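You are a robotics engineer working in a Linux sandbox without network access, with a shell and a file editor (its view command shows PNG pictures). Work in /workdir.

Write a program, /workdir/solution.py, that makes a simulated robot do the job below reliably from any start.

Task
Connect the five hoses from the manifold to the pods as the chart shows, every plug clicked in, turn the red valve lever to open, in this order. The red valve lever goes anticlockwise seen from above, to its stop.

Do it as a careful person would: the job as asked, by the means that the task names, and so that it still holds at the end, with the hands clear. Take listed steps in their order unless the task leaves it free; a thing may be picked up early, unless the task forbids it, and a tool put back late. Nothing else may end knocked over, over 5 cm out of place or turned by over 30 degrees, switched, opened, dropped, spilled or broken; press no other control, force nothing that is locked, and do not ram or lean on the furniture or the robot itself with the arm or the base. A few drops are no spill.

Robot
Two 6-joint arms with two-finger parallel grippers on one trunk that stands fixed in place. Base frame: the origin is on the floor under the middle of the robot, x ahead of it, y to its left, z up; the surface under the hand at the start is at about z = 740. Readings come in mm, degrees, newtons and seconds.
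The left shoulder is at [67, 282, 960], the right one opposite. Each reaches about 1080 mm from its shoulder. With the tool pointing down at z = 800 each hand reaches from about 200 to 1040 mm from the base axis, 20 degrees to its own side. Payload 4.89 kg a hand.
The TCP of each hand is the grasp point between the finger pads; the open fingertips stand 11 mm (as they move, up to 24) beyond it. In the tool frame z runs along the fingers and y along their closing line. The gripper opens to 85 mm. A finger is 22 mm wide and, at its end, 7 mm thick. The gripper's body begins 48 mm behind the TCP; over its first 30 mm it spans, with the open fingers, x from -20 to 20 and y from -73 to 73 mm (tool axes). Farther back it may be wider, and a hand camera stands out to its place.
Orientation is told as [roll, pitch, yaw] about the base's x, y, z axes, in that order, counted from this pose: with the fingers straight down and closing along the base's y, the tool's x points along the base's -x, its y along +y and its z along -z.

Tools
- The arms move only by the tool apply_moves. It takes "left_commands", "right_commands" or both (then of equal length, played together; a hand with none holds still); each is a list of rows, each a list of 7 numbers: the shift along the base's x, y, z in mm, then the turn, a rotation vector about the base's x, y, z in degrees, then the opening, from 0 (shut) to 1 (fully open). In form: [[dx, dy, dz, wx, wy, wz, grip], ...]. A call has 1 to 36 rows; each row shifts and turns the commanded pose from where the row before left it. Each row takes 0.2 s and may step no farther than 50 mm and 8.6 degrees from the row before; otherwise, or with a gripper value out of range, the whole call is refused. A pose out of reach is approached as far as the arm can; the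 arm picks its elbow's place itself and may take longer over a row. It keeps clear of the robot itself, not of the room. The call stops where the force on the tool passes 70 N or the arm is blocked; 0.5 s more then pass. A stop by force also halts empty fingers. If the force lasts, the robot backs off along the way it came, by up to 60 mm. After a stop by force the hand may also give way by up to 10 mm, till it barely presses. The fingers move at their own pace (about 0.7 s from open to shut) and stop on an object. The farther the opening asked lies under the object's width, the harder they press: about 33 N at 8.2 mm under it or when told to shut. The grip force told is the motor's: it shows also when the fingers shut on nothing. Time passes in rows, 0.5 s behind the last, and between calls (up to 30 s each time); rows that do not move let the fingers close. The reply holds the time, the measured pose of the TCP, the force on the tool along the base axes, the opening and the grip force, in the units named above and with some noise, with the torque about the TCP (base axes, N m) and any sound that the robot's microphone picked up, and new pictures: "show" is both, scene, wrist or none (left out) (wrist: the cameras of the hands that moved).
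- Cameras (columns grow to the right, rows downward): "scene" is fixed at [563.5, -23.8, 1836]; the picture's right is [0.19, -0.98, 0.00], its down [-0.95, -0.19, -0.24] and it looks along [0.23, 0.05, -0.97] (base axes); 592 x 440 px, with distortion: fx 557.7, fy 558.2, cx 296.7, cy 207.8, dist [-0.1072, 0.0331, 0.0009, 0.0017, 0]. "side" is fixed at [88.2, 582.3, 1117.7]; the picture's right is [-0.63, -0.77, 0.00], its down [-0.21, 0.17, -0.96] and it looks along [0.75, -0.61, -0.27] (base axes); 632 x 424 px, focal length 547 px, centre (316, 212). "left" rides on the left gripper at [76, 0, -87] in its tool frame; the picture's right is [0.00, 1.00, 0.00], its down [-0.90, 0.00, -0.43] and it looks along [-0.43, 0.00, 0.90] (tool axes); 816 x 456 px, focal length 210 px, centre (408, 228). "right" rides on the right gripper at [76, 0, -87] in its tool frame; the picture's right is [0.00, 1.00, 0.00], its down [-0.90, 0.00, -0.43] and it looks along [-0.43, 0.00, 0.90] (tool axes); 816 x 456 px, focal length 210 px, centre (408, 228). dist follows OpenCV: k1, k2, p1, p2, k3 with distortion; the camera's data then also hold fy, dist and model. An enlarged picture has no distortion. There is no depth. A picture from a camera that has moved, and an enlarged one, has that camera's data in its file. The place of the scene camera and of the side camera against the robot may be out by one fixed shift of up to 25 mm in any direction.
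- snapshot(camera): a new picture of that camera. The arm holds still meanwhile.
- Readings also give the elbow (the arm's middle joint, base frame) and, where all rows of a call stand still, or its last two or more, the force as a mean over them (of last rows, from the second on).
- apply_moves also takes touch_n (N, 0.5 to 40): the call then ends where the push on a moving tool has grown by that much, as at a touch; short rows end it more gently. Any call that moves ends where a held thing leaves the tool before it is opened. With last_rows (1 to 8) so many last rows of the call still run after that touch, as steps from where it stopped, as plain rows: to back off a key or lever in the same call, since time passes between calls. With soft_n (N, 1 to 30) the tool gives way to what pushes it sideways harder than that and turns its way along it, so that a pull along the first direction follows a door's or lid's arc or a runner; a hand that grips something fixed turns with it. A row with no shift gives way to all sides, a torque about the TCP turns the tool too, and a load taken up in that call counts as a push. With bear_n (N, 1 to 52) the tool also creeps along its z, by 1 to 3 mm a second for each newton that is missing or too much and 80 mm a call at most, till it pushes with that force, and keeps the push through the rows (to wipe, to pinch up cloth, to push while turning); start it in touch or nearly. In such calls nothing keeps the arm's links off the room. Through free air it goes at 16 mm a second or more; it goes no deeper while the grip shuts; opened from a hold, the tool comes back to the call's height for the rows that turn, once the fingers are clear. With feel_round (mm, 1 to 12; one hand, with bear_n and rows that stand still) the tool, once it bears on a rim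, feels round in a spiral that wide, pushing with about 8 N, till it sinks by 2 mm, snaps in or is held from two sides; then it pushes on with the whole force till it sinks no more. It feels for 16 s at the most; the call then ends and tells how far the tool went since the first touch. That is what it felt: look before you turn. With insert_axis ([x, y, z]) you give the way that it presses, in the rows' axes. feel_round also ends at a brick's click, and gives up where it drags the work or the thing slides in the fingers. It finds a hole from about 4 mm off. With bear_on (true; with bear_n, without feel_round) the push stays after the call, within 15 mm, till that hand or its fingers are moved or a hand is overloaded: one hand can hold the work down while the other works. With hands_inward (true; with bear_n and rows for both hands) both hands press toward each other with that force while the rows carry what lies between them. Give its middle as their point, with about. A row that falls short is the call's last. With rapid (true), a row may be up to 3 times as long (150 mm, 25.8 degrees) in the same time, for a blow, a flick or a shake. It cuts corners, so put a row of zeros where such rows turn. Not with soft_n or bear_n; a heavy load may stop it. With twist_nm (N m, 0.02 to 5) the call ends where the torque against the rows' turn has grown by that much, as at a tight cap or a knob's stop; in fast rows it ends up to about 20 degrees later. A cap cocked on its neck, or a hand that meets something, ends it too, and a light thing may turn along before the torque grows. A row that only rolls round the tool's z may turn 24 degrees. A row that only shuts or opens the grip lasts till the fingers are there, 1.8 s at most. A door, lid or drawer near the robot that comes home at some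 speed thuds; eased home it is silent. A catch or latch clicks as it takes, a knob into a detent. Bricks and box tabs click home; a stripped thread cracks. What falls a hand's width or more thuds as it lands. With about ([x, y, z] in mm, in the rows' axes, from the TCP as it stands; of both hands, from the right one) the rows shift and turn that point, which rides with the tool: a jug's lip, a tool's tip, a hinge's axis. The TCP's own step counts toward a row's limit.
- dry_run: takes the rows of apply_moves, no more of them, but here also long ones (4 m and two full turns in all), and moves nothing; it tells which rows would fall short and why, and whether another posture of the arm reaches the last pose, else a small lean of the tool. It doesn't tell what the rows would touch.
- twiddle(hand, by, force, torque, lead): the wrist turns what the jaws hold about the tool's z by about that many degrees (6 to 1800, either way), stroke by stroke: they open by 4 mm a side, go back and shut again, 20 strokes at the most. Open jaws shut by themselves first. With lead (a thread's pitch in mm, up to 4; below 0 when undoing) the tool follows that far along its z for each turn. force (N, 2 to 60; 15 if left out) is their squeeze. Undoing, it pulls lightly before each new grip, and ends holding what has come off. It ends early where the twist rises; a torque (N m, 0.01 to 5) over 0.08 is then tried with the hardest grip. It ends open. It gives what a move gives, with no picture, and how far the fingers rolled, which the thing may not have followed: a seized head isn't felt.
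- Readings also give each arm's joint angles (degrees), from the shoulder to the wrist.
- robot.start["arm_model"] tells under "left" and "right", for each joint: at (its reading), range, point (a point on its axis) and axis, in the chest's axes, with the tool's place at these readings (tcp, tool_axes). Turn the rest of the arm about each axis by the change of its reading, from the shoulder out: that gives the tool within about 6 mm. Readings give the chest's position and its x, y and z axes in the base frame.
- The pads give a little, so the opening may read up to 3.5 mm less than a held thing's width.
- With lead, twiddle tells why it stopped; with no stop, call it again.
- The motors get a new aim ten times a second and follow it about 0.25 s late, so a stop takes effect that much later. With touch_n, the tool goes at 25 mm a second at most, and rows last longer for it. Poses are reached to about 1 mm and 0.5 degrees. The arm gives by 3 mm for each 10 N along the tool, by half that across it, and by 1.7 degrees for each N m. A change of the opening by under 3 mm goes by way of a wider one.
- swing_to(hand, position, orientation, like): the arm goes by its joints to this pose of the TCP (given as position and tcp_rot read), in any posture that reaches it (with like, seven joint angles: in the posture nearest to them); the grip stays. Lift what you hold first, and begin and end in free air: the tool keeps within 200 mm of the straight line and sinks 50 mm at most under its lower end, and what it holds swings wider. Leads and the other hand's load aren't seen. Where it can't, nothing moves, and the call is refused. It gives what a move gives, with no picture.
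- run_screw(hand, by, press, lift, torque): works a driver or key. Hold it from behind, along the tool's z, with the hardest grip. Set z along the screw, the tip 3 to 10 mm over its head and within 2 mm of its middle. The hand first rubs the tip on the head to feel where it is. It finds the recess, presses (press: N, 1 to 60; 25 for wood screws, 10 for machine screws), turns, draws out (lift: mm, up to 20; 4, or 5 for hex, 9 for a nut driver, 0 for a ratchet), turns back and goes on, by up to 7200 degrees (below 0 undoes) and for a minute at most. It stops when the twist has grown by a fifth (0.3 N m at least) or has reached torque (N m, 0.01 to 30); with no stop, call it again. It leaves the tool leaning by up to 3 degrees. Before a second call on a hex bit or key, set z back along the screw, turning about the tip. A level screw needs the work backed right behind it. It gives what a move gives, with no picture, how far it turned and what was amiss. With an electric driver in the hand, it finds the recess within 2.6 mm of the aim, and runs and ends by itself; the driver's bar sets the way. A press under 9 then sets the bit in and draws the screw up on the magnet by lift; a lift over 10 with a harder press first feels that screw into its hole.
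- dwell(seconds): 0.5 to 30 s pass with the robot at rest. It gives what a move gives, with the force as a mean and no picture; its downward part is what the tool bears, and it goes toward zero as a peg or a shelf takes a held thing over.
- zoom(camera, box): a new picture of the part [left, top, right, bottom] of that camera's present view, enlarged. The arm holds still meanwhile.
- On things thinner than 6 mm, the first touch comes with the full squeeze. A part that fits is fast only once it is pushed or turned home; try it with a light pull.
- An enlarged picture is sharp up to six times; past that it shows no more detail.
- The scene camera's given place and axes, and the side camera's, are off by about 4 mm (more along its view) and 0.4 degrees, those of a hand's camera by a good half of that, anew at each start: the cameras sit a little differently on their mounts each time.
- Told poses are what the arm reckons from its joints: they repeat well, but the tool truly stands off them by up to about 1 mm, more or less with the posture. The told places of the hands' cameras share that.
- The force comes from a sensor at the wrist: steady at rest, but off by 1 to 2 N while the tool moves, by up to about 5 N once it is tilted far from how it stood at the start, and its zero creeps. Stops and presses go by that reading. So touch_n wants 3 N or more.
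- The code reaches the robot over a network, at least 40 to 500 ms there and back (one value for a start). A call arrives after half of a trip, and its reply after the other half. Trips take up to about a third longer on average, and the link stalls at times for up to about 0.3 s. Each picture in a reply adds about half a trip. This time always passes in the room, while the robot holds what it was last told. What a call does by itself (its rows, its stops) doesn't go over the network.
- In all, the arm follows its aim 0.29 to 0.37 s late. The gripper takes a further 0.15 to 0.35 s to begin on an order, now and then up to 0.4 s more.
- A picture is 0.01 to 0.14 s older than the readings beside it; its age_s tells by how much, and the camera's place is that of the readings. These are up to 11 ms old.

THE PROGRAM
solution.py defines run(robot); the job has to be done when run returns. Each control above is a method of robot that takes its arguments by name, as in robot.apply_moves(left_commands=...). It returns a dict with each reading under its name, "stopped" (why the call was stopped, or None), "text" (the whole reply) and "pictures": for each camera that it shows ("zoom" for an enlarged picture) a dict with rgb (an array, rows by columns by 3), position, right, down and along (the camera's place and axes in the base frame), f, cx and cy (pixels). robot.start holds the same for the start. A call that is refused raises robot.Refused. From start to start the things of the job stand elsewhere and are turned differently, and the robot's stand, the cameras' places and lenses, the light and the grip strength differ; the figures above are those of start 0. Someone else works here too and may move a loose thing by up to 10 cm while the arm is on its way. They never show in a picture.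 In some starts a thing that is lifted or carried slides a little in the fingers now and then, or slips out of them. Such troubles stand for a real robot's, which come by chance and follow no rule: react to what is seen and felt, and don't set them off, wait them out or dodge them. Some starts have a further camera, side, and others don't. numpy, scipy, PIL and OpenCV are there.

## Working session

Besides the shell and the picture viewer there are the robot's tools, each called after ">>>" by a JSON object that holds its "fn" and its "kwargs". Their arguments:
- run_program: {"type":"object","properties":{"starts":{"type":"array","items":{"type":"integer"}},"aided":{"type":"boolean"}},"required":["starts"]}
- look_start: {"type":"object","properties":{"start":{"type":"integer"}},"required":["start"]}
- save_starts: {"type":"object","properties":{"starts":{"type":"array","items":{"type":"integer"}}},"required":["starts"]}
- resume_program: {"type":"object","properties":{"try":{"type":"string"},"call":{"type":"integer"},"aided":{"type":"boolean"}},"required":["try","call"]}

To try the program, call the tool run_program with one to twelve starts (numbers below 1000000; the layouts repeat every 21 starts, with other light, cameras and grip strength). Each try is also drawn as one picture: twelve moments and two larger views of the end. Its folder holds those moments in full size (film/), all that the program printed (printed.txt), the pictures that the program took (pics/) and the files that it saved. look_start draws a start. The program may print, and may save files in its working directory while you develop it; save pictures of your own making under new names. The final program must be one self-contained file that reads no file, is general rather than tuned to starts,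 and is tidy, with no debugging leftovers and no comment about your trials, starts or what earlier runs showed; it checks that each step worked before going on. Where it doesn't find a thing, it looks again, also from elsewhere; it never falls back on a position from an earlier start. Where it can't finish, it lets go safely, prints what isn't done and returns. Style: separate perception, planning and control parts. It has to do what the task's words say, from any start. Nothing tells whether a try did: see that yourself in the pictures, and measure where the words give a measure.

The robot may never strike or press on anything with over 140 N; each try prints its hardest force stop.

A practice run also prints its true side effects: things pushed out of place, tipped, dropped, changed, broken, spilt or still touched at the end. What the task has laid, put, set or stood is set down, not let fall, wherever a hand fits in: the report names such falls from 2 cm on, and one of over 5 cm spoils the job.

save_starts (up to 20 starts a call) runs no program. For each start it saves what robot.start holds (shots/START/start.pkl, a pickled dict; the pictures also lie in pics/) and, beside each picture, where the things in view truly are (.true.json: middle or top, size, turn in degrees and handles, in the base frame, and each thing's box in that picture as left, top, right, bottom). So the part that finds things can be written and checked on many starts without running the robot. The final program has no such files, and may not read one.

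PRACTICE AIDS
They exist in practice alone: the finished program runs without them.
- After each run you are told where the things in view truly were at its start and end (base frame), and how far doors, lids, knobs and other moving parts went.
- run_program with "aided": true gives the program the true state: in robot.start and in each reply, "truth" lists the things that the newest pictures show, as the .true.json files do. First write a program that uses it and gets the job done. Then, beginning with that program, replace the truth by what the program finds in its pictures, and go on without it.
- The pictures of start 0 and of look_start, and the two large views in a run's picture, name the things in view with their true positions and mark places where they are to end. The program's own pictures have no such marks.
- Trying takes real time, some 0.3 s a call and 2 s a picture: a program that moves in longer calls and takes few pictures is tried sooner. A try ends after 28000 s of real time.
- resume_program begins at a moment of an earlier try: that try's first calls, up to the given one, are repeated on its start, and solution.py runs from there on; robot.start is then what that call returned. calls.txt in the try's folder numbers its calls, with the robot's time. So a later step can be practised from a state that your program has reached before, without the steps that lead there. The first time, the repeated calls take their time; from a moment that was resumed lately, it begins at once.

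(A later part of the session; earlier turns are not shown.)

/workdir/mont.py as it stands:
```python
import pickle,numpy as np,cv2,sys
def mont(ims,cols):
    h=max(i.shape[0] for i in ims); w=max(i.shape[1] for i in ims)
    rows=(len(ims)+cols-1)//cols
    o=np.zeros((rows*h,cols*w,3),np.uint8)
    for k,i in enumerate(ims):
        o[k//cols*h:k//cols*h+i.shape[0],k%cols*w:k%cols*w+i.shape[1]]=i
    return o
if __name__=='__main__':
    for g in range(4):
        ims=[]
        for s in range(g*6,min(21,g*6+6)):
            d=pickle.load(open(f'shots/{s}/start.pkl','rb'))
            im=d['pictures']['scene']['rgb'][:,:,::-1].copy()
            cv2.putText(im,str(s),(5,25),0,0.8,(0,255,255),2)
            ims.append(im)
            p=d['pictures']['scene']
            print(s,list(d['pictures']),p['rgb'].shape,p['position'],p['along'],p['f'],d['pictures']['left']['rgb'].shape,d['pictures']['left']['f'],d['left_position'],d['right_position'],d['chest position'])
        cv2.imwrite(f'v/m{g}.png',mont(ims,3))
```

```bash
cd /workdir; cat > explib.py <<'E'
import numpy as np, pickle, time
from scipy.spatial.transform import Rotation as Rot
R0=np.diag([-1.,1,-1])
def rot(ax,deg):
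    ax=np.asarray(ax,float); return Rot.from_rotvec(ax/np.linalg.norm(ax)*np.radians(deg)).as_matrix()
X,Y,Z=np.eye(3)
class Bot:
    def __init__(s,robot):
        s.r=robot; s.last=robot.start; s.n=0
        s.grip={h:min(1,s.last[h+'_width']/85) if s.last[h+'_grasp_force']<3 else 0 for h in('left','right')}
    def pose(s,h):
        return np.array(s.last[h+'_position']),Rot.from_euler('xyz',s.last[h+'_tcp_rot'],degrees=True).as_matrix()@R0
    def rows(s,h,p,R,g=None,v=40,w=8):
        p0,Ra=s.pose(h)
        if p is None:p=p0
        if R is None:R=Ra
        if g is not None:s.grip[h]=g
        d=np.array(p)-p0; rv=Rot.from_matrix(R@Ra.T).as_rotvec(degrees=True)
        n=int(max(1,np.ceil(np.linalg.norm(d)/v),np.ceil(np.linalg.norm(rv)/w)))
        return [[*map(float,d/n),*map(float,rv/n),float(s.grip[h])]]*n
    def go(s,h,p=None,R=None,g=None,v=40,w=8,**kw):
        rows=s.rows(h,p,R,g,v,w)
        for i in range(0,len(rows),36):
            s.do(h,rows[i:i+36],**kw)
        return s.last
    def do(s,h,rows,**kw):
        s.last=l=s.r.apply_moves(**{h+'_commands':rows},**kw)
        print('t%.1f'%l['time'],h,l[h+'_position'],l[h+'_tcp_rot'],'F',l[h+'_contact_force'],l[h+'_ft_torque'],'w',l[h+'_width'],l[h+'_grasp_force'],l['stopped'],{k:v for k,v in l.items() if not k.startswith(('left','right','chest')) and k not in('time','stopped','text','pictures','truth')})
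        return l
    def keep(s,name,rep):
        pickle.dump(dict(rep=rep,last={k:v for k,v in s.last.items() if k!='pictures'}),open(name+'.pkl','wb')); return rep
    def snap(s,cam,name): return s.keep(name,s.r.snapshot(camera=cam))
    def zoom(s,cam,box,name): return s.keep(name,s.r.zoom(camera=cam,box=[int(b) for b in box]))
def proj(c,P):
    d=np.asarray(P,float)-c['position']; z=d@c['along']
    return np.stack([c['cx']+c['f']*(d@c['right'])/z,c['cy']+c['f']*(d@c['down'])/z],-1)
E
cat explib.py > solution.py; cat >> solution.py <<'E'
def run(robot):
    b=Bot(robot); sc=robot.start['pictures']['scene']; sd=robot.start['pictures']['side']
    print([a for a in dir(robot) if not a.startswith('_')])
    def zs(cam,c,P,hw,name):
        u,v=proj(c,P); r=b.zoom(cam,[u-hw,v-hw*.74,u+hw,v+hw*.74],name); return r
    t=time.time()
    r=zs('scene',sc,[900,-130,780],50,'a0'); print(r['text'],r.keys(),{k:(v if k!='rgb' else v.shape) for k,v in r['pictures']['zoom'].items()},time.time()-t)
    zs('scene',sc,[730,90,770],50,'a1')
    zs('side',sd,[800,0,770],130,'a2')
    zs('side',sd,[650,280,750],52,'a3')
    b.go('left',[820,60,880],R0); b.snap('left','b0'); b.zoom('left',[306,100,510,300],'b1')
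    b.go('left',[720,60,860],R0); b.snap('left','b2')
    b.go('left',[690,245,830],rot(Z,-11)@R0,g=.42); b.snap('left','b3')
    p=np.array([690,245,747.])+rot(Z,-11)@X*10
    b.go('left',p+[0,0,30]); 
    b.go('left',p+[0,0,0],touch_n=5,v=4)
    b.do('left',[[0,0,4,0,0,0,.42]])
    b.go('left',g=0); b.snap('left','b4')
    b.go('left',p+[0,0,100],v=20); b.snap('side','c0')
    b.go('left',p+[0,0,220],v=20); r=b.snap('side','c1'); print(r.get('truth'))
    b.go('left',p+[0,0,330],rot(Y,-90)@R0,v=20); r=b.snap('side','c2'); print(r.get('truth'))
    robot.dwell(seconds=3); r=b.snap('side','c3');print(r.get('truth')); b.snap('left','b5')
    print(time.time()-t)
E
```

```text
(no output)
```

>>> {"fn": "run_program", "kwargs": {"starts": [0], "aided": true}}

```text
start 0: the program ran to its end; ended at 29 s after 25 calls; force stops 0; side effects: vl blue hose a is still touched; picture: runs/003_start0/film.png
truly, at the start (base frame, mm): red hose middle [836.0, -265.0, 744.0]; red hose plug middle [730.0, -248.0, 747.0], turned -85.0 degrees; red hose plug middle [734.0, -292.0, 747.0], turned -85.0 degrees; yellow hose middle [742.0, 315.0, 744.0]; yellow hose plug middle [637.0, 338.0, 747.0], turned -90.0 degrees; yellow hose plug middle [637.0, 294.0, 747.0], turned -90.0 degrees; green hose middle [768.0, -398.0, 744.0]; green hose plug middle [663.0, -378.0, 747.0], turned -89.0 degrees; green hose plug middle [664.0, -422.0, 747.0], turned -89.0 degrees; blue hose middle [788.0, 203.0, 744.0]; blue hose plug middle [690.0, 245.0, 747.0], turned -101.0 degrees; blue hose plug middle [681.0, 202.0, 747.0], turned -101.0 degrees; white hose middle [848.0, 425.0, 744.0]; white hose plug middle [742.0, 407.0, 747.0], turned -69.0 degrees; white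 hose plug middle [758.0, 366.0, 747.0], turned -69.0 degrees; red valve lever middle [856.0, -170.0, 785.0], turned to 0.0 degrees (shut 0.0, open 90.0)
truly, at the end (base frame, mm): red hose middle [836.0, -265.0, 744.0]; red hose plug middle [730.0, -248.0, 747.0], turned -85.0 degrees; red hose plug middle [734.0, -292.0, 747.0], turned -85.0 degrees; yellow hose middle [742.0, 315.0, 744.0]; yellow hose plug middle [637.0, 338.0, 747.0], turned -90.0 degrees; yellow hose plug middle [637.0, 294.0, 747.0], turned -90.0 degrees; green hose middle [768.0, -398.0, 744.0]; green hose plug middle [663.0, -378.0, 747.0], turned -89.0 degrees; green hose plug middle [664.0, -422.0, 747.0], turned -89.0 degrees; blue hose middle [736.0, 176.0, 1122.0]; blue hose plug middle [720.0, 243.0, 1067.0], turned -89.0 degrees; blue hose plug middle [732.0, 182.0, 992.0], turned -85.0 degrees; white hose middle [848.0, 425.0, 744.0]; white hose plug middle [742.0, 407.0, 747.0], turned -69.0 degrees; white hose plug middle [758.0, 366.0, 747.0], turned -69.0 degrees; red valve lever middle [856.0, -170.0, 785.0], turned to 0.0 degrees (shut 0.0, open 90.0)
truly, parts that move: red valve lever turns from 0 (shut) to 90 (open) degrees: 0 at the start, 0 to 0 on the way, 0 at the end
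-280.0, 743.0], [902.0, -248.0, 743.0], [753.0, -246.0, 747.0]], 'top_z': 747.0}, {'name': 'red hose plug', 'centre': [730.0, -248.0, 747.0], 'size': [17.0, 15.0, 44.0], 'yaw': -85.0, 'tilt': 90, 'foot_top_z': [740.0, 755.0]}, {'name': 'red hose plug', 'centre': [734.0, -292.0, 747.0], 'size': [17.0, 15.0, 44.0], 'yaw': -85.0, 'tilt': 90, 'foot_top_z': [740.0, 755.0]}, {'name': 'yellow hose', 'centre': [742.0, 315.0, 744.0], 'corners': [[660.0, 294.0, 747.0], [809.0, 299.0, 743.0], [809.0, 331.0, 743.0], [660.0, 338.0, 747.0]], 'top_z': 747.0}, {'name': 'yellow hose plug', 'centre': [637.0, 338.0, 747.0], 'size': [17.0, 15.0, 44.0], 'yaw': -90.0, 'tilt': 90, 'foot_top_z': [740.0, 755.0]}, {'name': 'yellow hose plug', 'centre': [637.0, 294.0, 747.0], 'size': [17.0, 15.0, 44.0], 'yaw': -90.0, 'tilt': 90, 'foot_top_z': [740.0, 755.0]}, {'name': 'green hose', 'centre': [768.0, -398.0, 744.0], 'corners': [[687.0, -421.0, 747.0], [836.0, -413.0, 743.0], [835.0, -381.0, 743.0], [686.0, -377.0, 747.0]], 'top_z': 747.0}, {'name': 'green hose plug', 'centre': [663.0, -378.0, 747.0], 'size': [17.0, 15.0, 44.0], 'yaw': -89.0, 'tilt': 90, 'foot_top_z': [740.0, 755.0]}, {'name': 'green hose plug', 'centre': [664.0, -422.0, 747.0], 'size': [17.0, 15.0, 44.0], 'yaw': -89.0, 'tilt': 90, 'foot_top_z': [740.0, 755.0]}, {'name': 'blue hose', 'centre': [736.0, 176.0, 1122.0], 'corners': [[744.0, 126.0, 1155.0], [744.0, 126.0, 1155.0], [720.0, 243.0, 1090.0], [720.0, 243.0, 1090.0]], 'top_z': 1183.0}, {'name': 'blue hose plug', 'centre': [720.0, 243.0, 1067.0], 'size': [17.0, 15.0, 44.0], 'yaw': -89.0, 'tilt': 1, 'foot_top_z': [1045.0, 1090.0]}, {'name': 'blue hose plug', 'centre': [732.0, 182.0, 992.0], 'size': [17.0, 15.0, 44.0], 'yaw': -85.0, 'tilt': 12, 'foot_top_z': [969.0, 1016.0]}, {'name':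 'white hose', 'centre': [848.0, 425.0, 744.0], 'corners': [[780.0, 375.0, 747.0], [916.0, 434.0, 743.0], [904.0, 464.0, 743.0], [764.0, 416.0, 747.0]], 'top_z': 747.0}, {'name': 'white hose plug', 'centre': [742.0, 407.0, 747.0], 'size': [17.0, 15.0, 44.0], 'yaw': -69.0, 'tilt': 90, 'foot_top_z': [740.0, 755.0]}, {'name': 'white hose plug', 'centre': [758.0, 366.0, 747.0], 'size': [17.0, 15.0, 44.0], 'yaw': -69.0, 'tilt': 90, 'foot_top_z': [740.0, 755.0]}, {'name': 'red valve lever', 'centre': [856.0, -170.0, 785.0], 'handles': [[845.0, -170.0, 785.0]], 'moves': 'turns', 'axis': [0.0, 0.0, 1.0], 'pivot': [900.0, -170.0, 782.0], 'now': 0.0, 'shut_open': [0.0, 90.0]}]
25.78636932373047
```

```bash
cd /workdir/runs/003_start0; ls . pics film; cut -c1-600 printed.txt | head -40; cat calls.txt | cut -c1-200; cd /workdir; cat > show.py <<'E'
import sys,pickle,cv2,numpy as np
from mont import mont
d=sys.argv[1]; cols=int(sys.argv[2]); ims=[]
for n in sys.argv[3:]:
    if n.endswith(('.png','.jpg')): im=cv2.imread(f'{d}/{n}')
    else:
        r=pickle.load(open(f'{d}/{n}.pkl','rb'))['rep']
        im=list(r['pictures'].values())[0]['rgb'][:,:,::-1].copy()
    cv2.putText(im,n,(5,20),0,0.6,(0,255,255),1); ims.append(im)
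cv2.imwrite('v/s.png',mont(ims,cols))
E
python3 show.py runs/003_start0 2 a0 a1 a2 a3
```

```text
.:
a0.pkl
a1.pkl
a2.pkl
a3.pkl
b0.pkl
b1.pkl
b2.pkl
b3.pkl
b4.pkl
b5.pkl
c0.pkl
c1.pkl
c2.pkl
c3.pkl
calls.txt
film
film.png
pics
printed.txt
solution.py

film:
00_0s.png
01_0s.png
02_6s.png
03_6s.png
04_13s.png
05_13s.png
06_20s.png
07_20s.png
08_28s.png
09_28s.png
10_29s.png
11_29s.png

pics:
000_left.json
000_left.png
000_right.json
000_right.png
000_scene.json
000_scene.png
000_side.json
000_side.png
001_zoom.json
001_zoom.png
002_zoom.json
002_zoom.png
003_zoom.json
003_zoom.png
004_zoom.json
004_zoom.png
006_left.json
006_left.png
007_zoom.json
007_zoom.png
010_left.json
010_left.png
012_left.json
012_left.png
018_left.json
018_left.png
020_side.json
020_side.png
023_side.json
023_side.png
025_side.json
025_side.png
028_side.json
028_side.png
029_left.json
029_left.png
['Refused', 'start']
5.87 times; it has an f, cx and cy of its own dict_keys(['stopped', 'text', '5.87 times; it has an f, cx and cy of its own', 'truth', 'pictures']) {'position': array([ 563.5,  -23.8, 1836. ]), 'right': array([ 0.1917, -0.9814,  0.    ]), 'down': array([-0.9535, -0.1863, -0.2369]), 'along': array([ 0.2326,  0.0454, -0.9715]), 'f': 3274.5, 'cx': -207.5, 'cy': 380.5, 'age_s': 0.104, 'rgb': (444, 592, 3)} 0.7235972881317139
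t4.3 left [820.3, 59.9, 879.9] [0.0, 0.0, -0.1] F [0.0, 0.1, -0.2] [-0.02, 0.0, -0.01] w 85.3 0.0 None {}
t6.5 left [720.2, 60.6, 860.4] [-0.1, -0.2, 0.0] F [-0.3, 0.1, -0.5] [0.01, -0.05, 0.0] w 85.3 0.1 None {}
t9.3 left [690.1, 245.4, 829.7] [-0.2, 0.1, -11.0] F [-0.5, -0.1, 0.3] [0.02, -0.1, 0.0] w 36.0 0.0 None {}
t10.9 left [700.2, 243.1, 776.7] [-0.2, 0.2, -11.0] F [-0.1, 0.0, 0.2] [0.01, 0.0, 0.01] w 36.0 0.1 None {}
t12.8 left [700.1, 242.9, 763.2] [-0.1, 0.1, -11.0] F [-0.4, -0.6, 1.0] [0.08, -0.03, 0.01] w 36.0 0.1 stopped in row 6 (left hand): the force on the tool changed by as much as was asked; the commanded pose now lies on the row's line, as far along as the tool got {'stopped in row 6 (left hand)': "the force on the tool changed by as much as was asked; the commanded pose now lies on the row's line, as far along as the tool got"}
t13.9 left [700.0, 242.9, 767.3] [-0.2, 0.1, -11.0] F [-0.5, -0.1, -0.2] [0.03, -0.07, 0.0] w 36.0 0.1 None {}
t15.6 left [700.0, 242.9, 767.3] [-0.2, 0.1, -11.0] F [-0.3, -0.3, -0.4] [0.03, -0.04, 0.0] w 16.8 32.5 None {}
t17.6 left [699.7, 242.9, 846.8] [-0.1, 0.1, -11.0] F [-0.3, 0.0, -0.4] [0.02, -0.02, -0.01] w 16.8 33.1 None {}
t20.1 left [699.4, 243.1, 966.8] [-0.2, 0.2, -11.0] F [0.1, -0.3, -1.0] [0.06, 0.02, -0.01] w 16.8 32.4 None {}
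[{'name': 'red hose', 'centre': [836.0, -265.0, 744.0], 'corners': [[757.0, -290.0, 747.0], [905.0, -280.0, 743.0], [902.0, -248.0, 743.0], [753.0, -246.0, 747.0]], 'top_z': 747.0}, {'name': 'red hose plug', 'centre': [730.0, -248.0, 747.0], 'size': [17.0, 15.0, 44.0], 'yaw': -85.0, 'tilt': 90, 'foot_top_z': [740.0, 755.0]}, {'name': 'red hose plug', 'centre': [734.0, -292.0, 747.0], 'size': [17.0, 15.0, 44.0], 'yaw': -85.0, 'tilt': 90, 'foot_top_z': [740.0, 755.0]}, {'name': 'yellow hose', 'centre': [742.0, 315.0, 744.0], 'corners': [[660.0, 294.0, 747.0], [809.0, 299.0, 743.0], [809.0, 331.0
t23.8 left [699.7, 242.9, 1078.2] [-53.4, -89.7, 53.6] F [-1.9, 0.4, -1.7] [0.08, -0.07, 0.03] w 16.8 32.9 None {}
[{'name': 'red hose', 'centre': [836.0, -265.0, 744.0], 'corners': [[757.0, -290.0, 747.0], [905.0, -280.0, 743.0], [902.0, -248.0, 743.0], [753.0, -246.0, 747.0]], 'top_z': 747.0}, {'name': 'red hose plug', 'centre': [730.0, -248.0, 747.0], 'size': [17.0, 15.0, 44.0], 'yaw': -85.0, 'tilt': 90, 'foot_top_z': [740.0, 755.0]}, {'name': 'red hose plug', 'centre': [734.0, -292.0, 747.0], 'size': [17.0, 15.0, 44.0], 'yaw': -85.0, 'tilt': 90, 'foot_top_z': [740.0, 755.0]}, {'name': 'yellow hose', 'centre': [742.0, 315.0, 744.0], 'corners': [[660.0, 294.0, 747.0], [809.0, 299.0, 743.0], [809.0, 331.0
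[{'name': 'red hose', 'centre': [836.0, -265.0, 744.0], 'corners': [[757.0, -290.0, 747.0], [905.0, -280.0, 743.0], [902.0, -248.0, 743.0], [753.0, -246.0, 747.0]], 'top_z': 747.0}, {'name': 'red hose plug', 'centre': [730.0, -248.0, 747.0], 'size': [17.0, 15.0, 44.0], 'yaw': -85.0, 'tilt': 90, 'foot_top_z': [740.0, 755.0]}, {'name': 'red hose plug', 'centre': [734.0, -292.0, 747.0], 'size': [17.0, 15.0, 44.0], 'yaw': -85.0, 'tilt': 90, 'foot_top_z': [740.0, 755.0]}, {'name': 'yellow hose', 'centre': [742.0, 315.0, 744.0], 'corners': [[660.0, 294.0, 747.0], [809.0, 299.0, 743.0], [809.0, 331.0
25.78636932373047
1 0.2 s zoom
2 0.6 s zoom
3 0.9 s zoom
4 1.2 s zoom
5 4.3 s apply_moves
6 4.6 s snapshot
7 4.9 s zoom
8 6.5 s apply_moves
9 6.7 s snapshot
10 9.3 s apply_moves
11 9.5 s snapshot
12 10.9 s apply_moves
13 12.8 s apply_moves
14 13.9 s apply_moves
15 15.6 s apply_moves
16 15.8 s snapshot
17 17.6 s apply_moves
18 17.8 s snapshot
19 20.1 s apply_moves
20 20.4 s snapshot
21 23.8 s apply_moves
22 24.0 s snapshot
23 27.8 s dwell
24 28.0 s snapshot
25 28.4 s snapshot
```

View /workdir/v/s.png

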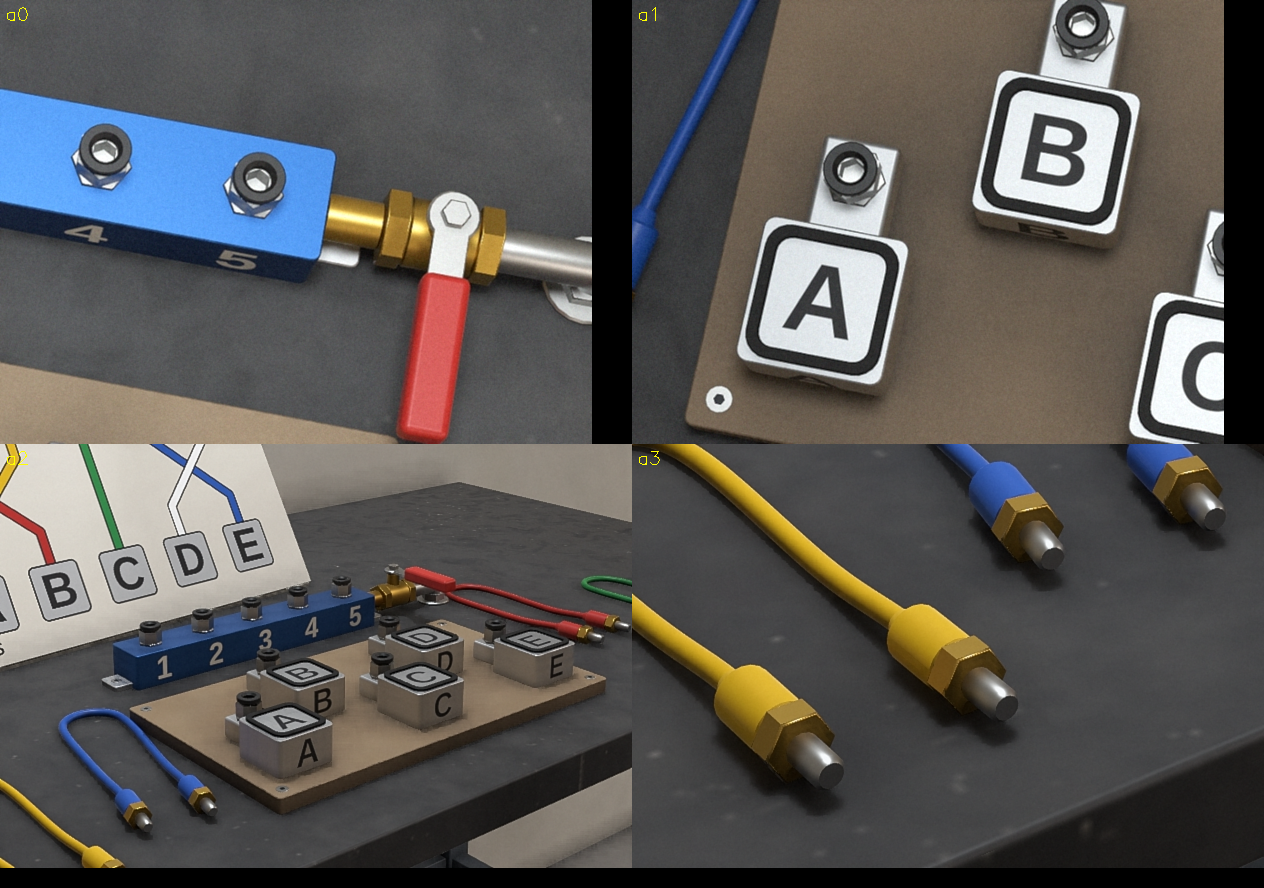

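```bash
cd /workdir; python3 show.py runs/003_start0 2 b0 b1 b3 b4; cp v/s.png v/s2.png; python3 show.py runs/003_start0 3 c0 c1 c3
```

```text
(no output)
```

View /workdir/v/s2.png

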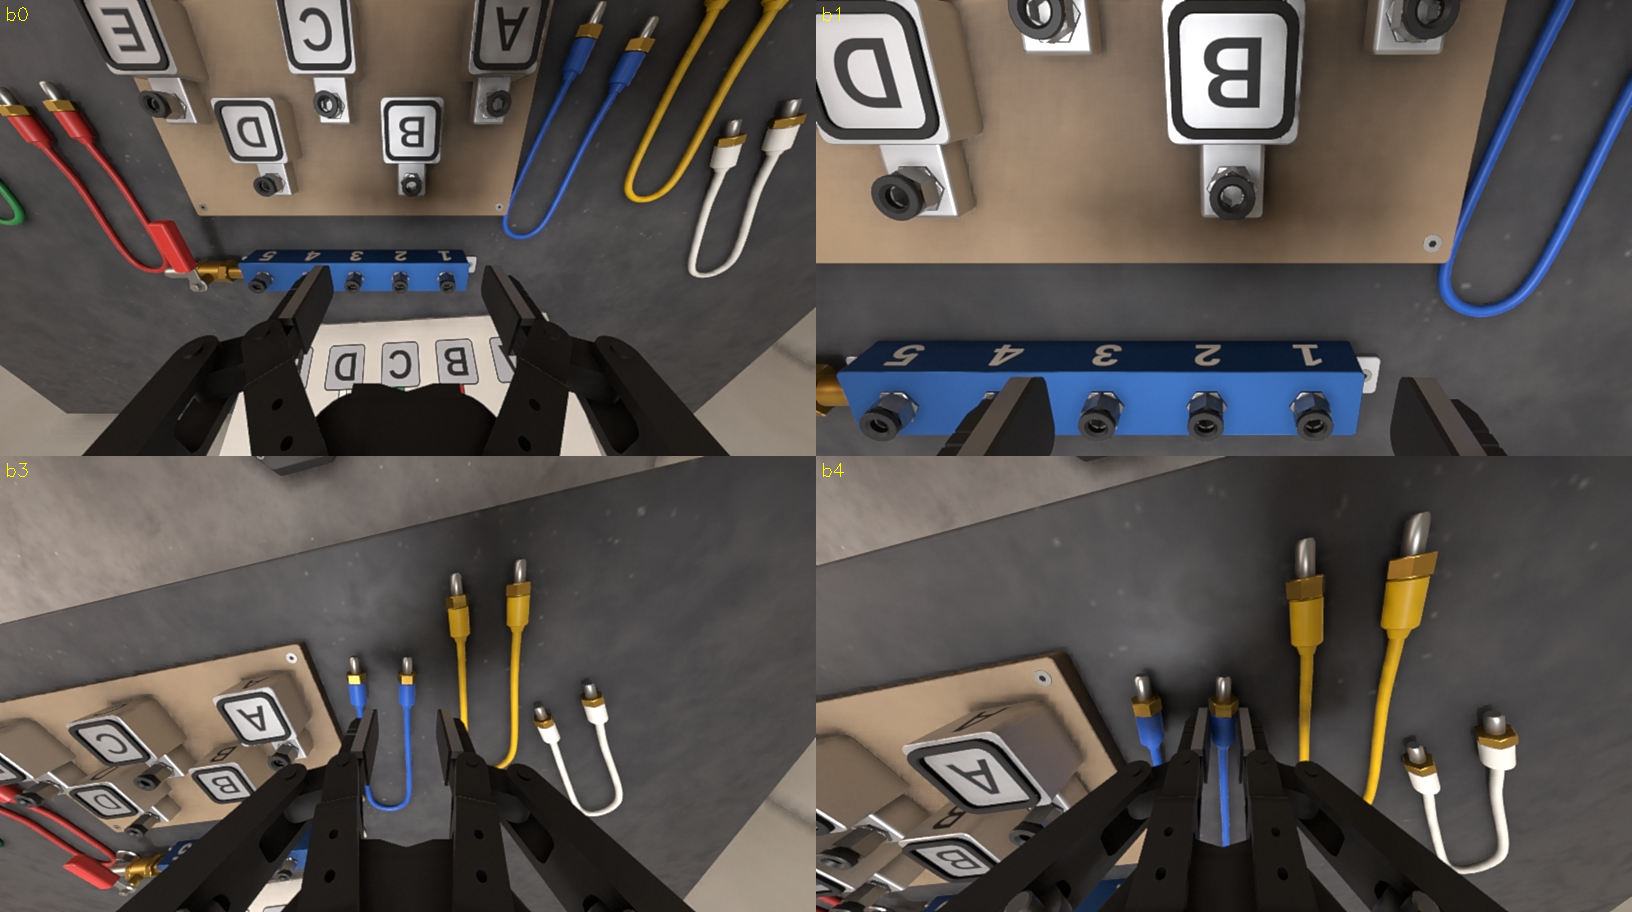

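View /workdir/v/s.png

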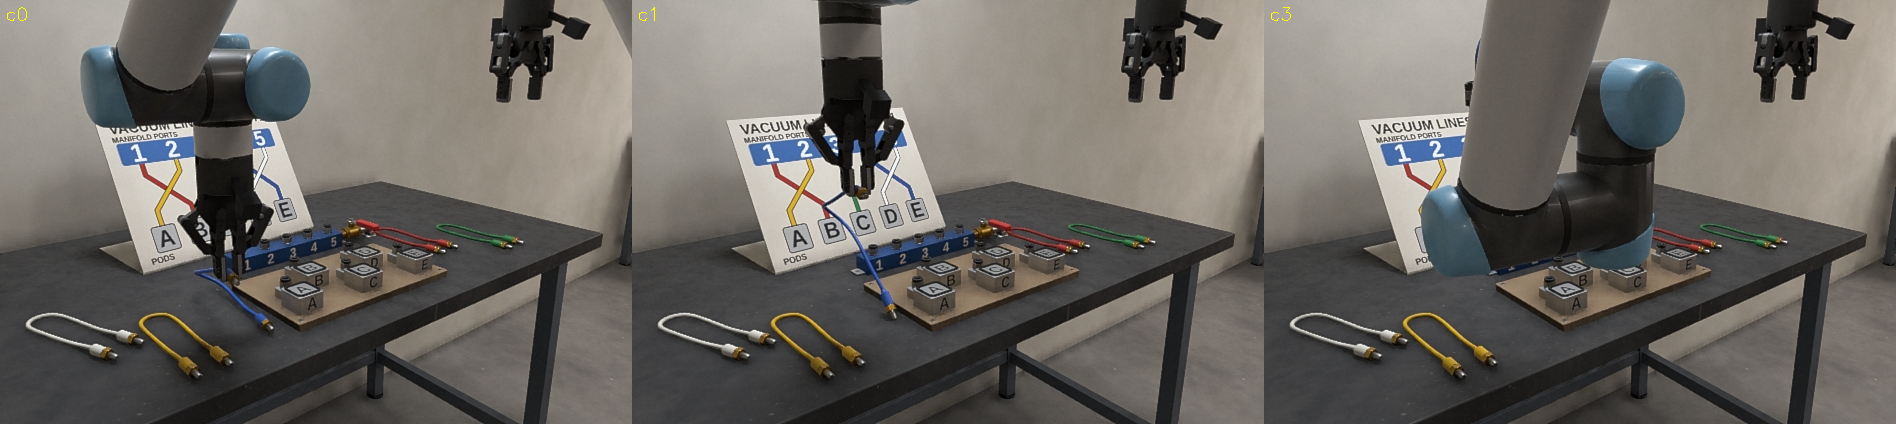

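```bash
cd /workdir; python3 - <<'E'
import pickle,numpy as np
from explib import *
np.set_printoptions(precision=2,suppress=True,linewidth=150)
d=pickle.load(open('shots/0/start.pkl','rb'))
for h in('left','right'):
    m=d['arm_model'][h]
    T=np.eye(4); print(h)
    for j in range(7):
        a=np.array(m['axis'][j]);p=np.array(m['point'][j])
        print(j,T[:3,:3]@p+T[:3,3],T[:3,:3]@a)
        if j==2: continue
        R=rot(a,-m['at'][j]); S=np.eye(4);S[:3,:3]=R;S[:3,3]=p-R@p; T=T@S
    print(T[:3,:3]@m['tcp']+T[:3,3]); print(T[:3,:3]@np.array(m['tool_axes']).T)
def ray(c,u,v):
    r=c['along']+c['right']*(u-c['cx'])/c['f']+c['down']*(v-c['cy'])/c['f'];return r/np.linalg.norm(r)
def L(n): return list(pickle.load(open(f'runs/003_start0/{n}.pkl','rb'))['rep']['pictures'].values())[0]
def tri(obs):
    A=0;b=0
    for c,u,v in obs:
        r=ray(c,u,v);M=np.eye(3)-np.outer(r,r);A=A+M;b=b+M@c['position']
    return np.linalg.solve(A,b)
b0=L('b0')
for u,v in[(448,283),(400,283),(353,283),(258,283),(498,103),(412,184),(326,103),(264,184),(152,103)]:
    r=ray(b0,u,v);print(b0['position']+r*(785-b0['position'][2])/r[2])
for n in('c1','c2','c3'):
    print([t for t in pickle.load(open(f'runs/003_start0/{n}.pkl','rb'))['rep']['truth'] if 'blue' in t['name']])
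print({k:v for k,v in L('b1').items() if k!='rgb'})
E
```

```text
left
0 [ 60. 420.   0.] [ 0.  0. -1.]
1 [ 59.96 282.04   0.  ] [-0.  1.  0.]
2 [ 59.96 282.04   0.  ] [0. 0. 0.]
3 [ 59.97 412.96 424.99] [-0.  1.  0.]
4 [ 59.96 412.99 817.01] [ 0. -1. -0.]
5 [ 59.94 285.94 817.01] [1. 0. 0.]
6 [159.97 185.96 816.95] [-0.  1.  0.]
[159.95  43.96 816.93]
[[-1.  0.  0.]
 [-0.  0. -1.]
 [-0. -1. -0.]]
right
0 [  60. -420.    0.] [0. 0. 1.]
1 [  59.98 -281.98    0.  ] [0. 1. 0.]
2 [  59.98 -281.98    0.  ] [0. 0. 0.]
3 [  59.97 -413.03  424.97] [ 0.  1. -0.]
4 [  59.98 -412.96  817.01] [-0. -1. -0.]
5 [  60.   -285.98  817.01] [-1.  0. -0.]
6 [ 159.93 -186.05  816.97] [-0.  1. -0.]
[159.97 -43.95 817.02]
[[-1. -0. -0.]
 [-0.  0.  1.]
 [-0.  1. -0.]]
[897.49 103.83 785.  ]
[897.57  51.24 785.  ]
[897.65  -0.3  785.  ]
[ 897.82 -104.6   785.  ]
[727.35 127.17 785.  ]
[788.32  63.45 785.  ]
[727.39  -1.38 785.  ]
[788.41 -65.76 785.  ]
[ 727.42 -131.69  785.  ]
[{'name': 'blue hose', 'centre': [792.0, 210.0, 873.0], 'corners': [[850.0, 196.0, 867.0], [853.0, 216.0, 886.0], [712.0, 240.0, 947.0], [733.0, 187.0, 775.0]], 'top_z': 947.0}, {'name': 'blue hose plug', 'centre': [690.0, 245.0, 947.0], 'size': [17.0, 15.0, 44.0], 'yaw': -101.0, 'tilt': 90, 'foot_top_z': [940.0, 955.0]}, {'name': 'blue hose plug', 'centre': [717.0, 188.0, 758.0], 'size': [17.0, 15.0, 44.0], 'yaw': -52.0, 'tilt': 42, 'foot_top_z': [734.0, 782.0]}]
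[{'name': 'blue hose', 'centre': [729.0, 176.0, 1123.0], 'corners': [[732.0, 125.0, 1156.0], [732.0, 125.0, 1156.0], [720.0, 243.0, 1091.0], [720.0, 243.0, 1091.0]], 'top_z': 1184.0}, {'name': 'blue hose plug', 'centre': [720.0, 243.0, 1068.0], 'size': [17.0, 15.0, 44.0], 'yaw': -89.0, 'tilt': 1, 'foot_top_z': [1046.0, 1090.0]}, {'name': 'blue hose plug', 'centre': [726.0, 182.0, 993.0], 'size': [17.0, 15.0, 44.0], 'yaw': -88.0, 'tilt': 12, 'foot_top_z': [970.0, 1016.0]}]
[{'name': 'blue hose', 'centre': [736.0, 176.0, 1122.0], 'corners': [[744.0, 126.0, 1155.0], [744.0, 126.0, 1155.0], [720.0, 243.0, 1090.0], [720.0, 243.0, 1090.0]], 'top_z': 1183.0}, {'name': 'blue hose plug', 'centre': [720.0, 243.0, 1067.0], 'size': [17.0, 15.0, 44.0], 'yaw': -89.0, 'tilt': 1, 'foot_top_z': [1045.0, 1090.0]}, {'name': 'blue hose plug', 'centre': [732.0, 182.0, 992.0], 'size': [17.0, 15.0, 44.0], 'yaw': -85.0, 'tilt': 12, 'foot_top_z': [969.0, 1016.0]}]
{'position': array([744.5,  60.4, 966.7]), 'right': array([-0.,  1., -0.]), 'down': array([0.9 , 0.  , 0.43]), 'along': array([ 0.43, -0.  , -0.9 ]), 'f': 477.8, 'cx': 408.0, 'cy': 291.8, 'age_s': 0.095}
```

```bash
cd /workdir; cat >> explib.py <<'E'
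def lean(phi,alpha):
    """tool whose wrist leans towards azimuth phi by alpha, camera underneath"""
    return rot(Z,phi-180)@rot(Y,-alpha)@R0
def plugs(rep,col): return [t for t in rep['truth'] if t['name']==col+' hose plug']
def show(rep,col): print('   ',[(t['centre'],t.get('yaw'),t.get('tilt')) for t in plugs(rep,col)],[(t['corners'],t['top_z']) for t in rep['truth'] if t['name']==col+' hose'])
def zat(b,cam,c,P,k,name):
    h,w=c['rgb'].shape[:2]; u,v=proj(c,P); hw,hh=w/2/k,h/2/k
    u=np.clip(u,hw,w-hw);v=np.clip(v,hh,h-hh)
    return b.zoom(cam,[round(u-hw),round(v-hh),round(u-hw)+round(2*hw),round(v-hh)+round(2*hh)],name)
E
cat explib.py > solution.py; cat >> solution.py <<'E'
def run(robot):
    b=Bot(robot); sc=robot.start['pictures']['scene']; sd=robot.start['pictures']['side']
    b.go('left',[700,316,800],R0); c=b.snap('left','p0')['pictures']['left']; zat(b,'left',c,[637,316,747],3,'p1')
    b.go('left',[818,316,850],rot(Z,-90)@R0,g=.3); b.snap('left','a0')
    b.go('left',[818,316,772]);
    b.go('left',[818,316,755],touch_n=4,v=3)
    b.do('left',[[0,0,1.5,0,0,0,.3]])
    b.go('left',g=0.02); b.snap('left','a1')
    b.go('left',[770,316,900],rot(Y,-50)@rot(Z,-90)@R0,v=15); r=b.snap('side','a2'); show(r,'yellow')
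    b.go('left',[720,316,1050],rot(Y,-75)@rot(Z,-90)@R0,v=15); r=b.snap('side','a3'); show(r,'yellow')
    b.go('left',[720,130,1120],rot(Z,-55)@rot(Y,-75)@rot(Z,-90)@R0,v=15)
    b.go('right',[700,20,1000],lean(-100,35))
    for i in range(5):
        r=b.snap('right','b%d'%i); show(r,'yellow')
    zat(b,'right',r['pictures']['right'],plugs(r,'yellow')[0]['centre'],3,'b5')
    b.snap('side','b6');b.snap('scene','b7')
    robot.dwell(seconds=5)
    r=b.snap('right','b8'); show(r,'yellow')
E
```

```text
(no output)
```

>>> {"fn": "run_program", "kwargs": {"starts": [0], "aided": true}}

```text
start 0: the program ran to its end; ended at 36 s after 26 calls; force stops 0; side effects: vl yellow hose is still touched; picture: runs/004_start0/film.png
truly, at the start (base frame, mm): red hose middle [836.0, -265.0, 744.0]; red hose plug middle [730.0, -248.0, 747.0], turned -85.0 degrees; red hose plug middle [734.0, -292.0, 747.0], turned -85.0 degrees; yellow hose middle [742.0, 315.0, 744.0]; yellow hose plug middle [637.0, 338.0, 747.0], turned -90.0 degrees; yellow hose plug middle [637.0, 294.0, 747.0], turned -90.0 degrees; green hose middle [768.0, -398.0, 744.0]; green hose plug middle [663.0, -378.0, 747.0], turned -89.0 degrees; green hose plug middle [664.0, -422.0, 747.0], turned -89.0 degrees; blue hose middle [788.0, 203.0, 744.0]; blue hose plug middle [690.0, 245.0, 747.0], turned -101.0 degrees; blue hose plug middle [681.0, 202.0, 747.0], turned -101.0 degrees; white hose middle [848.0, 425.0, 744.0]; white hose plug middle [742.0, 407.0, 747.0], turned -69.0 degrees; white hose plug middle [758.0, 366.0, 747.0], turned -69.0 degrees; red valve lever middle [856.0, -170.0, 785.0], turned to 0.0 degrees (shut 0.0, open 90.0)
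truly, at the end (base frame, mm): red hose middle [836.0, -265.0, 744.0]; red hose plug middle [730.0, -248.0, 747.0], turned -85.0 degrees; red hose plug middle [734.0, -292.0, 747.0], turned -85.0 degrees; yellow hose middle [736.0, 111.0, 1048.0]; yellow hose plug middle [780.0, 138.0, 947.0], turned -146.0 degrees; yellow hose plug middle [698.0, 83.0, 943.0], turned -147.0 degrees; green hose middle [768.0, -398.0, 744.0]; green hose plug middle [663.0, -378.0, 747.0], turned -89.0 degrees; green hose plug middle [664.0, -422.0, 747.0], turned -89.0 degrees; blue hose middle [788.0, 203.0, 744.0]; blue hose plug middle [690.0, 245.0, 747.0], turned -101.0 degrees; blue hose plug middle [681.0, 202.0, 747.0], turned -101.0 degrees; white hose middle [848.0, 425.0, 744.0]; white hose plug middle [742.0, 407.0, 747.0], turned -69.0 degrees; white hose plug middle [758.0, 368.0, 747.0], turned -71.0 degrees; red valve lever middle [856.0, -170.0, 785.0], turned to 0.0 degrees (shut 0.0, open 90.0)
truly, parts that move: red valve lever turns from 0 (shut) to 90 (open) degrees: 0 at the start, 0 to 0 on the way, 0 at the end
] [-0.2, 0.2, -89.6] F [-0.1, 0.1, 0.2] [-0.02, -0.03, 0.01] w 25.5 0.0 stopped in row 5 (left hand): the force on the tool changed by as much as was asked; the commanded pose now lies on the row's line, as far along as the tool got {'stopped in row 5 (left hand)': "the force on the tool changed by as much as was asked; the commanded pose now lies on the row's line, as far along as the tool got"}
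t10.8 left [817.7, 316.0, 765.2] [-0.2, 0.2, -89.6] F [-0.2, 0.1, -0.3] [0.0, -0.03, 0.0] w 25.5 0.0 None {}
t13.2 left [817.7, 316.0, 765.3] [-0.2, 0.2, -89.6] F [0.2, 0.0, 0.2] [0.04, 0.0, 0.0] w 6.1 16.0 None {}
t16.4 left [769.5, 315.8, 901.3] [50.1, 0.2, -90.1] F [-0.1, 0.4, -0.8] [0.02, -0.04, -0.01] w 6.1 16.2 None {}
    [([683.0, 376.0, 758.0], -95.0, 43), ([675.0, 268.0, 758.0], -87.0, 45)] [([[779.0, 288.0, 875.0], [781.0, 343.0, 878.0], [698.0, 373.0, 775.0], [691.0, 270.0, 774.0]], 887.0)]
t19.8 left [720.6, 316.1, 1049.3] [74.9, 0.0, -90.3] F [-1.2, 0.4, -1.3] [0.04, -0.09, 0.01] w 6.1 16.3 None {}
    [([773.0, 375.0, 880.0], -88.0, 16), ([774.0, 269.0, 875.0], -92.0, 14)] [([[748.0, 282.0, 1010.0], [769.0, 271.0, 898.0], [768.0, 372.0, 902.0], [752.0, 357.0, 993.0]], 1044.0)]
t23.8 left [720.5, 129.5, 1120.2] [75.0, 0.0, -145.1] F [-1.6, -0.1, -0.9] [0.04, 0.0, 0.28] w 6.1 16.1 None {}
t26.8 right [699.8, 20.1, 1000.3] [0.2, -34.8, 80.0] F [1.4, 0.1, -1.4] [0.1, 0.13, 0.11] w 85.3 0.1 None {}
    [([779.0, 140.0, 947.0], -146.0, 7), ([696.0, 85.0, 943.0], -147.0, 5)] [([[697.0, 87.0, 966.0], [776.0, 139.0, 970.0], [776.0, 139.0, 970.0], [697.0, 87.0, 966.0]], 1114.0)]
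    [([777.0, 143.0, 947.0], -146.0, 7), ([694.0, 90.0, 943.0], -147.0, 5)] [([[700.0, 90.0, 1009.0], [774.0, 142.0, 969.0], [774.0, 142.0, 969.0], [695.0, 91.0, 966.0]], 1114.0)]
    [([785.0, 132.0, 947.0], -145.0, 9), ([703.0, 75.0, 944.0], -147.0, 8)] [([[703.0, 78.0, 966.0], [781.0, 133.0, 970.0], [781.0, 133.0, 970.0], [703.0, 78.0, 966.0]], 1114.0)]
    [([775.0, 145.0, 947.0], -147.0, 7), ([692.0, 93.0, 943.0], -146.0, 5)] [([[699.0, 92.0, 1009.0], [773.0, 144.0, 969.0], [773.0, 144.0, 969.0], [694.0, 94.0, 966.0]], 1114.0)]
    [([783.0, 135.0, 947.0], -146.0, 8), ([700.0, 80.0, 943.0], -147.0, 7)] [([[700.0, 82.0, 966.0], [779.0, 135.0, 970.0], [779.0, 135.0, 970.0], [700.0, 82.0, 966.0]], 1114.0)]
    [([782.0, 136.0, 947.0], -146.0, 8), ([700.0, 80.0, 943.0], -147.0, 7)] [([[701.0, 82.0, 966.0], [779.0, 136.0, 970.0], [779.0, 136.0, 970.0], [701.0, 82.0, 966.0]], 1114.0)]
```

```bash
cd /workdir; python3 show.py runs/004_start0 2 a1 b4 b5 b6; tail -12 runs/004_start0/calls.txt
```

```text
15 23.8 s apply_moves
16 26.8 s apply_moves
17 27.0 s snapshot
18 27.4 s snapshot
19 27.7 s snapshot
20 28.1 s snapshot
21 28.4 s snapshot
22 28.7 s zoom
23 29.1 s snapshot
24 29.4 s snapshot
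25 35.2 s dwell
26 35.5 s snapshot
```

View /workdir/v/s.png

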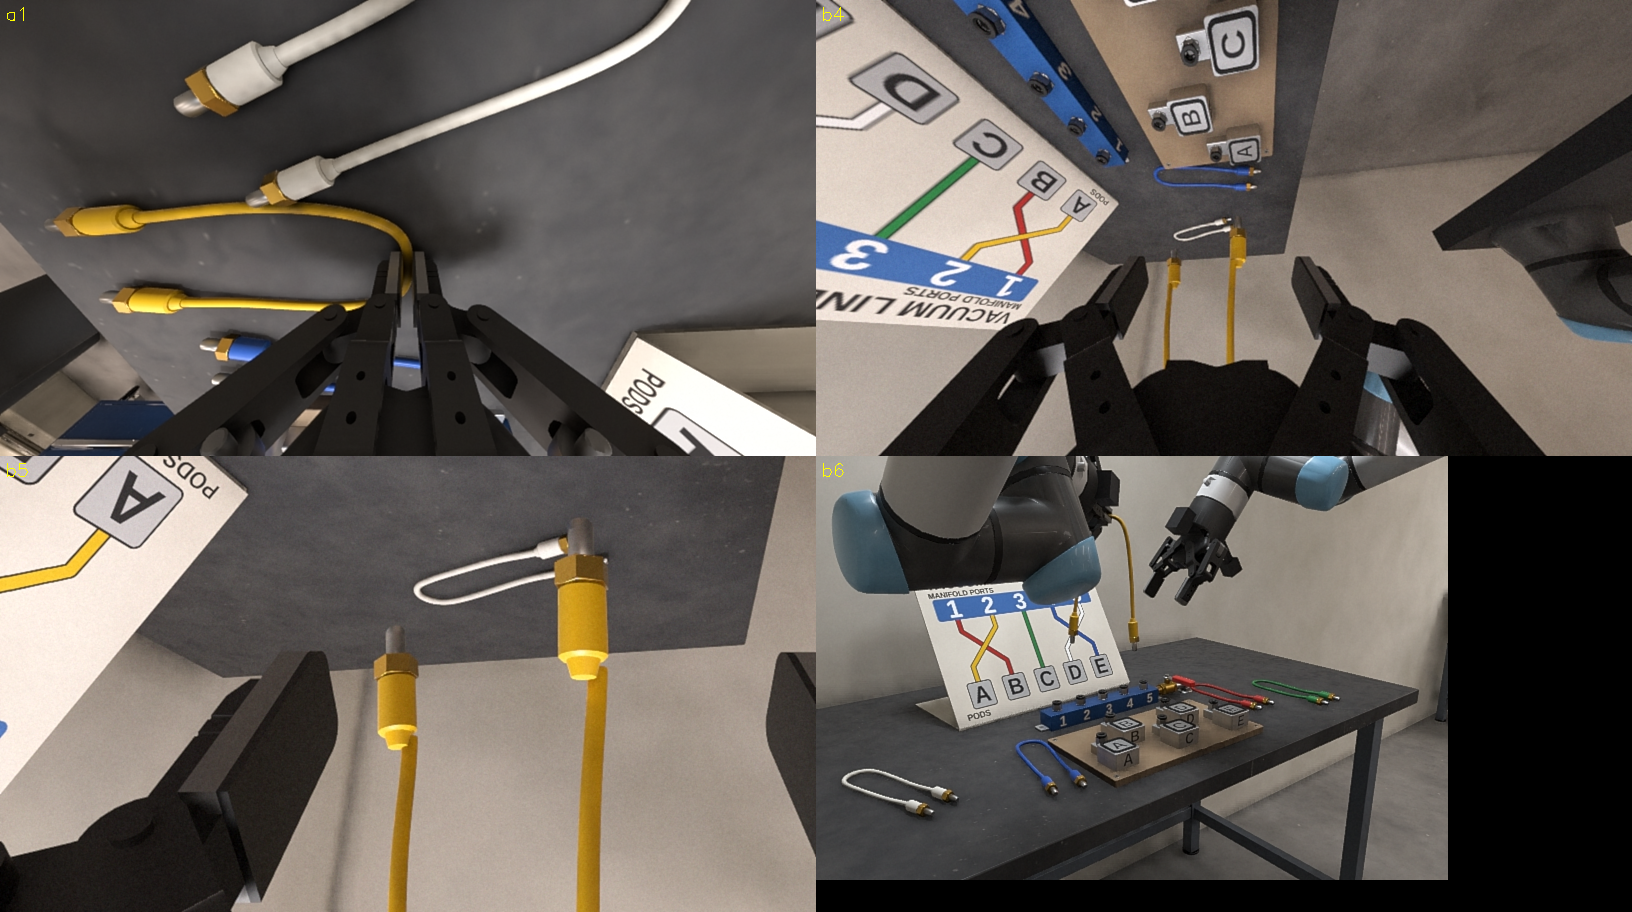

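```bash
cd /workdir; cat >> explib.py <<'E'
G=np.array([4.,0,18])
def unit(v): v=np.asarray(v,float); return v/np.linalg.norm(v)
def graspR(n,phi,alpha=32):
    h=np.array([np.cos(np.radians(phi)),np.sin(np.radians(phi)),0]); h=unit(h-n*(h@n))
    a=np.radians(alpha); z=n*np.cos(a)-h*np.sin(a); x=n*np.sin(a)+h*np.cos(a)
    return np.stack([x,np.cross(z,x),z],1)
def smooth(b,tg,v=25,w=6,**kw):
    ds={}
    n=3
    for h,(p,R) in tg.items():
        p0,Ra=b.pose(h); d=np.array(p)-p0; rv=Rot.from_matrix(R@Ra.T).as_rotvec(degrees=True); ds[h]=np.r_[d,rv]
        n=max(n,int(np.ceil(max(np.linalg.norm(d)/v,np.linalg.norm(rv)/w)*1.6))+3)
    f=np.diff((1-np.cos(np.linspace(0,np.pi,n+1)))/2)
    for i in range(0,n,36):
        b.last=l=b.r.apply_moves(**{h+'_commands':[[*map(float,d*k),float(b.grip[h])] for k in f[i:i+36]] for h,d in ds.items()},**kw)
    for h in tg: print('t%.1f'%l['time'],h,l[h+'_position'],np.round(np.array(l[h+'_position'])-tg[h][0],1),l[h+'_joint angles'],l['stopped'])
E
cat explib.py > solution.py; cat >> solution.py <<'E'
def run(robot):
    b=Bot(robot); b.last=robot.dwell(seconds=1) ; b.grip['left']=.02
    n=unit([-.05,.06,-1]); c=np.array([698,83,943.]); R=graspR(n,-75); p=c-10*n-R@G
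    h=np.array([np.cos(np.radians(-75)),np.sin(np.radians(-75)),0])
    b.go('right',p+h*45,R,g=.5); cam=b.snap('right','a0')['pictures']['right']; zat(b,'right',cam,c,5,'a1')
    smooth(b,{'right':(p,R)}); cam=b.snap('right','a2')['pictures']['right']; zat(b,'right',cam,c,6,'a3')
    b.go('right',g=0); r=zat(b,'right',cam,c,6,'a4'); show(r,'yellow')
    b.go('left',g=.3); pl,Rl=b.pose('left'); smooth(b,{'left':(pl-Rl[:,2]*100,Rl)},v=15)
    for i in range(4): r=b.snap('right','b%d'%i); show(r,'yellow')
    b.snap('side','b4')
    smooth(b,{'right':([700,0,1020],graspR(-Z,-135)),'left':([600,200,1020],graspR(-Z,135))})
    for i in range(3): r=b.snap('left','c%d'%i); show(r,'yellow')
    robot.dwell(seconds=5)
    for i in range(3): r=b.snap('left','c%d'%i); show(r,'yellow')
    b.snap('side','c4')
E
sed -i "s/s.r=robot; s.last=robot.start; s.n=0/s.r=robot; s.last=robot.start if 'left_width' in robot.start else robot.dwell(seconds=.5); s.n=0/" explib.py solution.py
```

```text
(no output)
```

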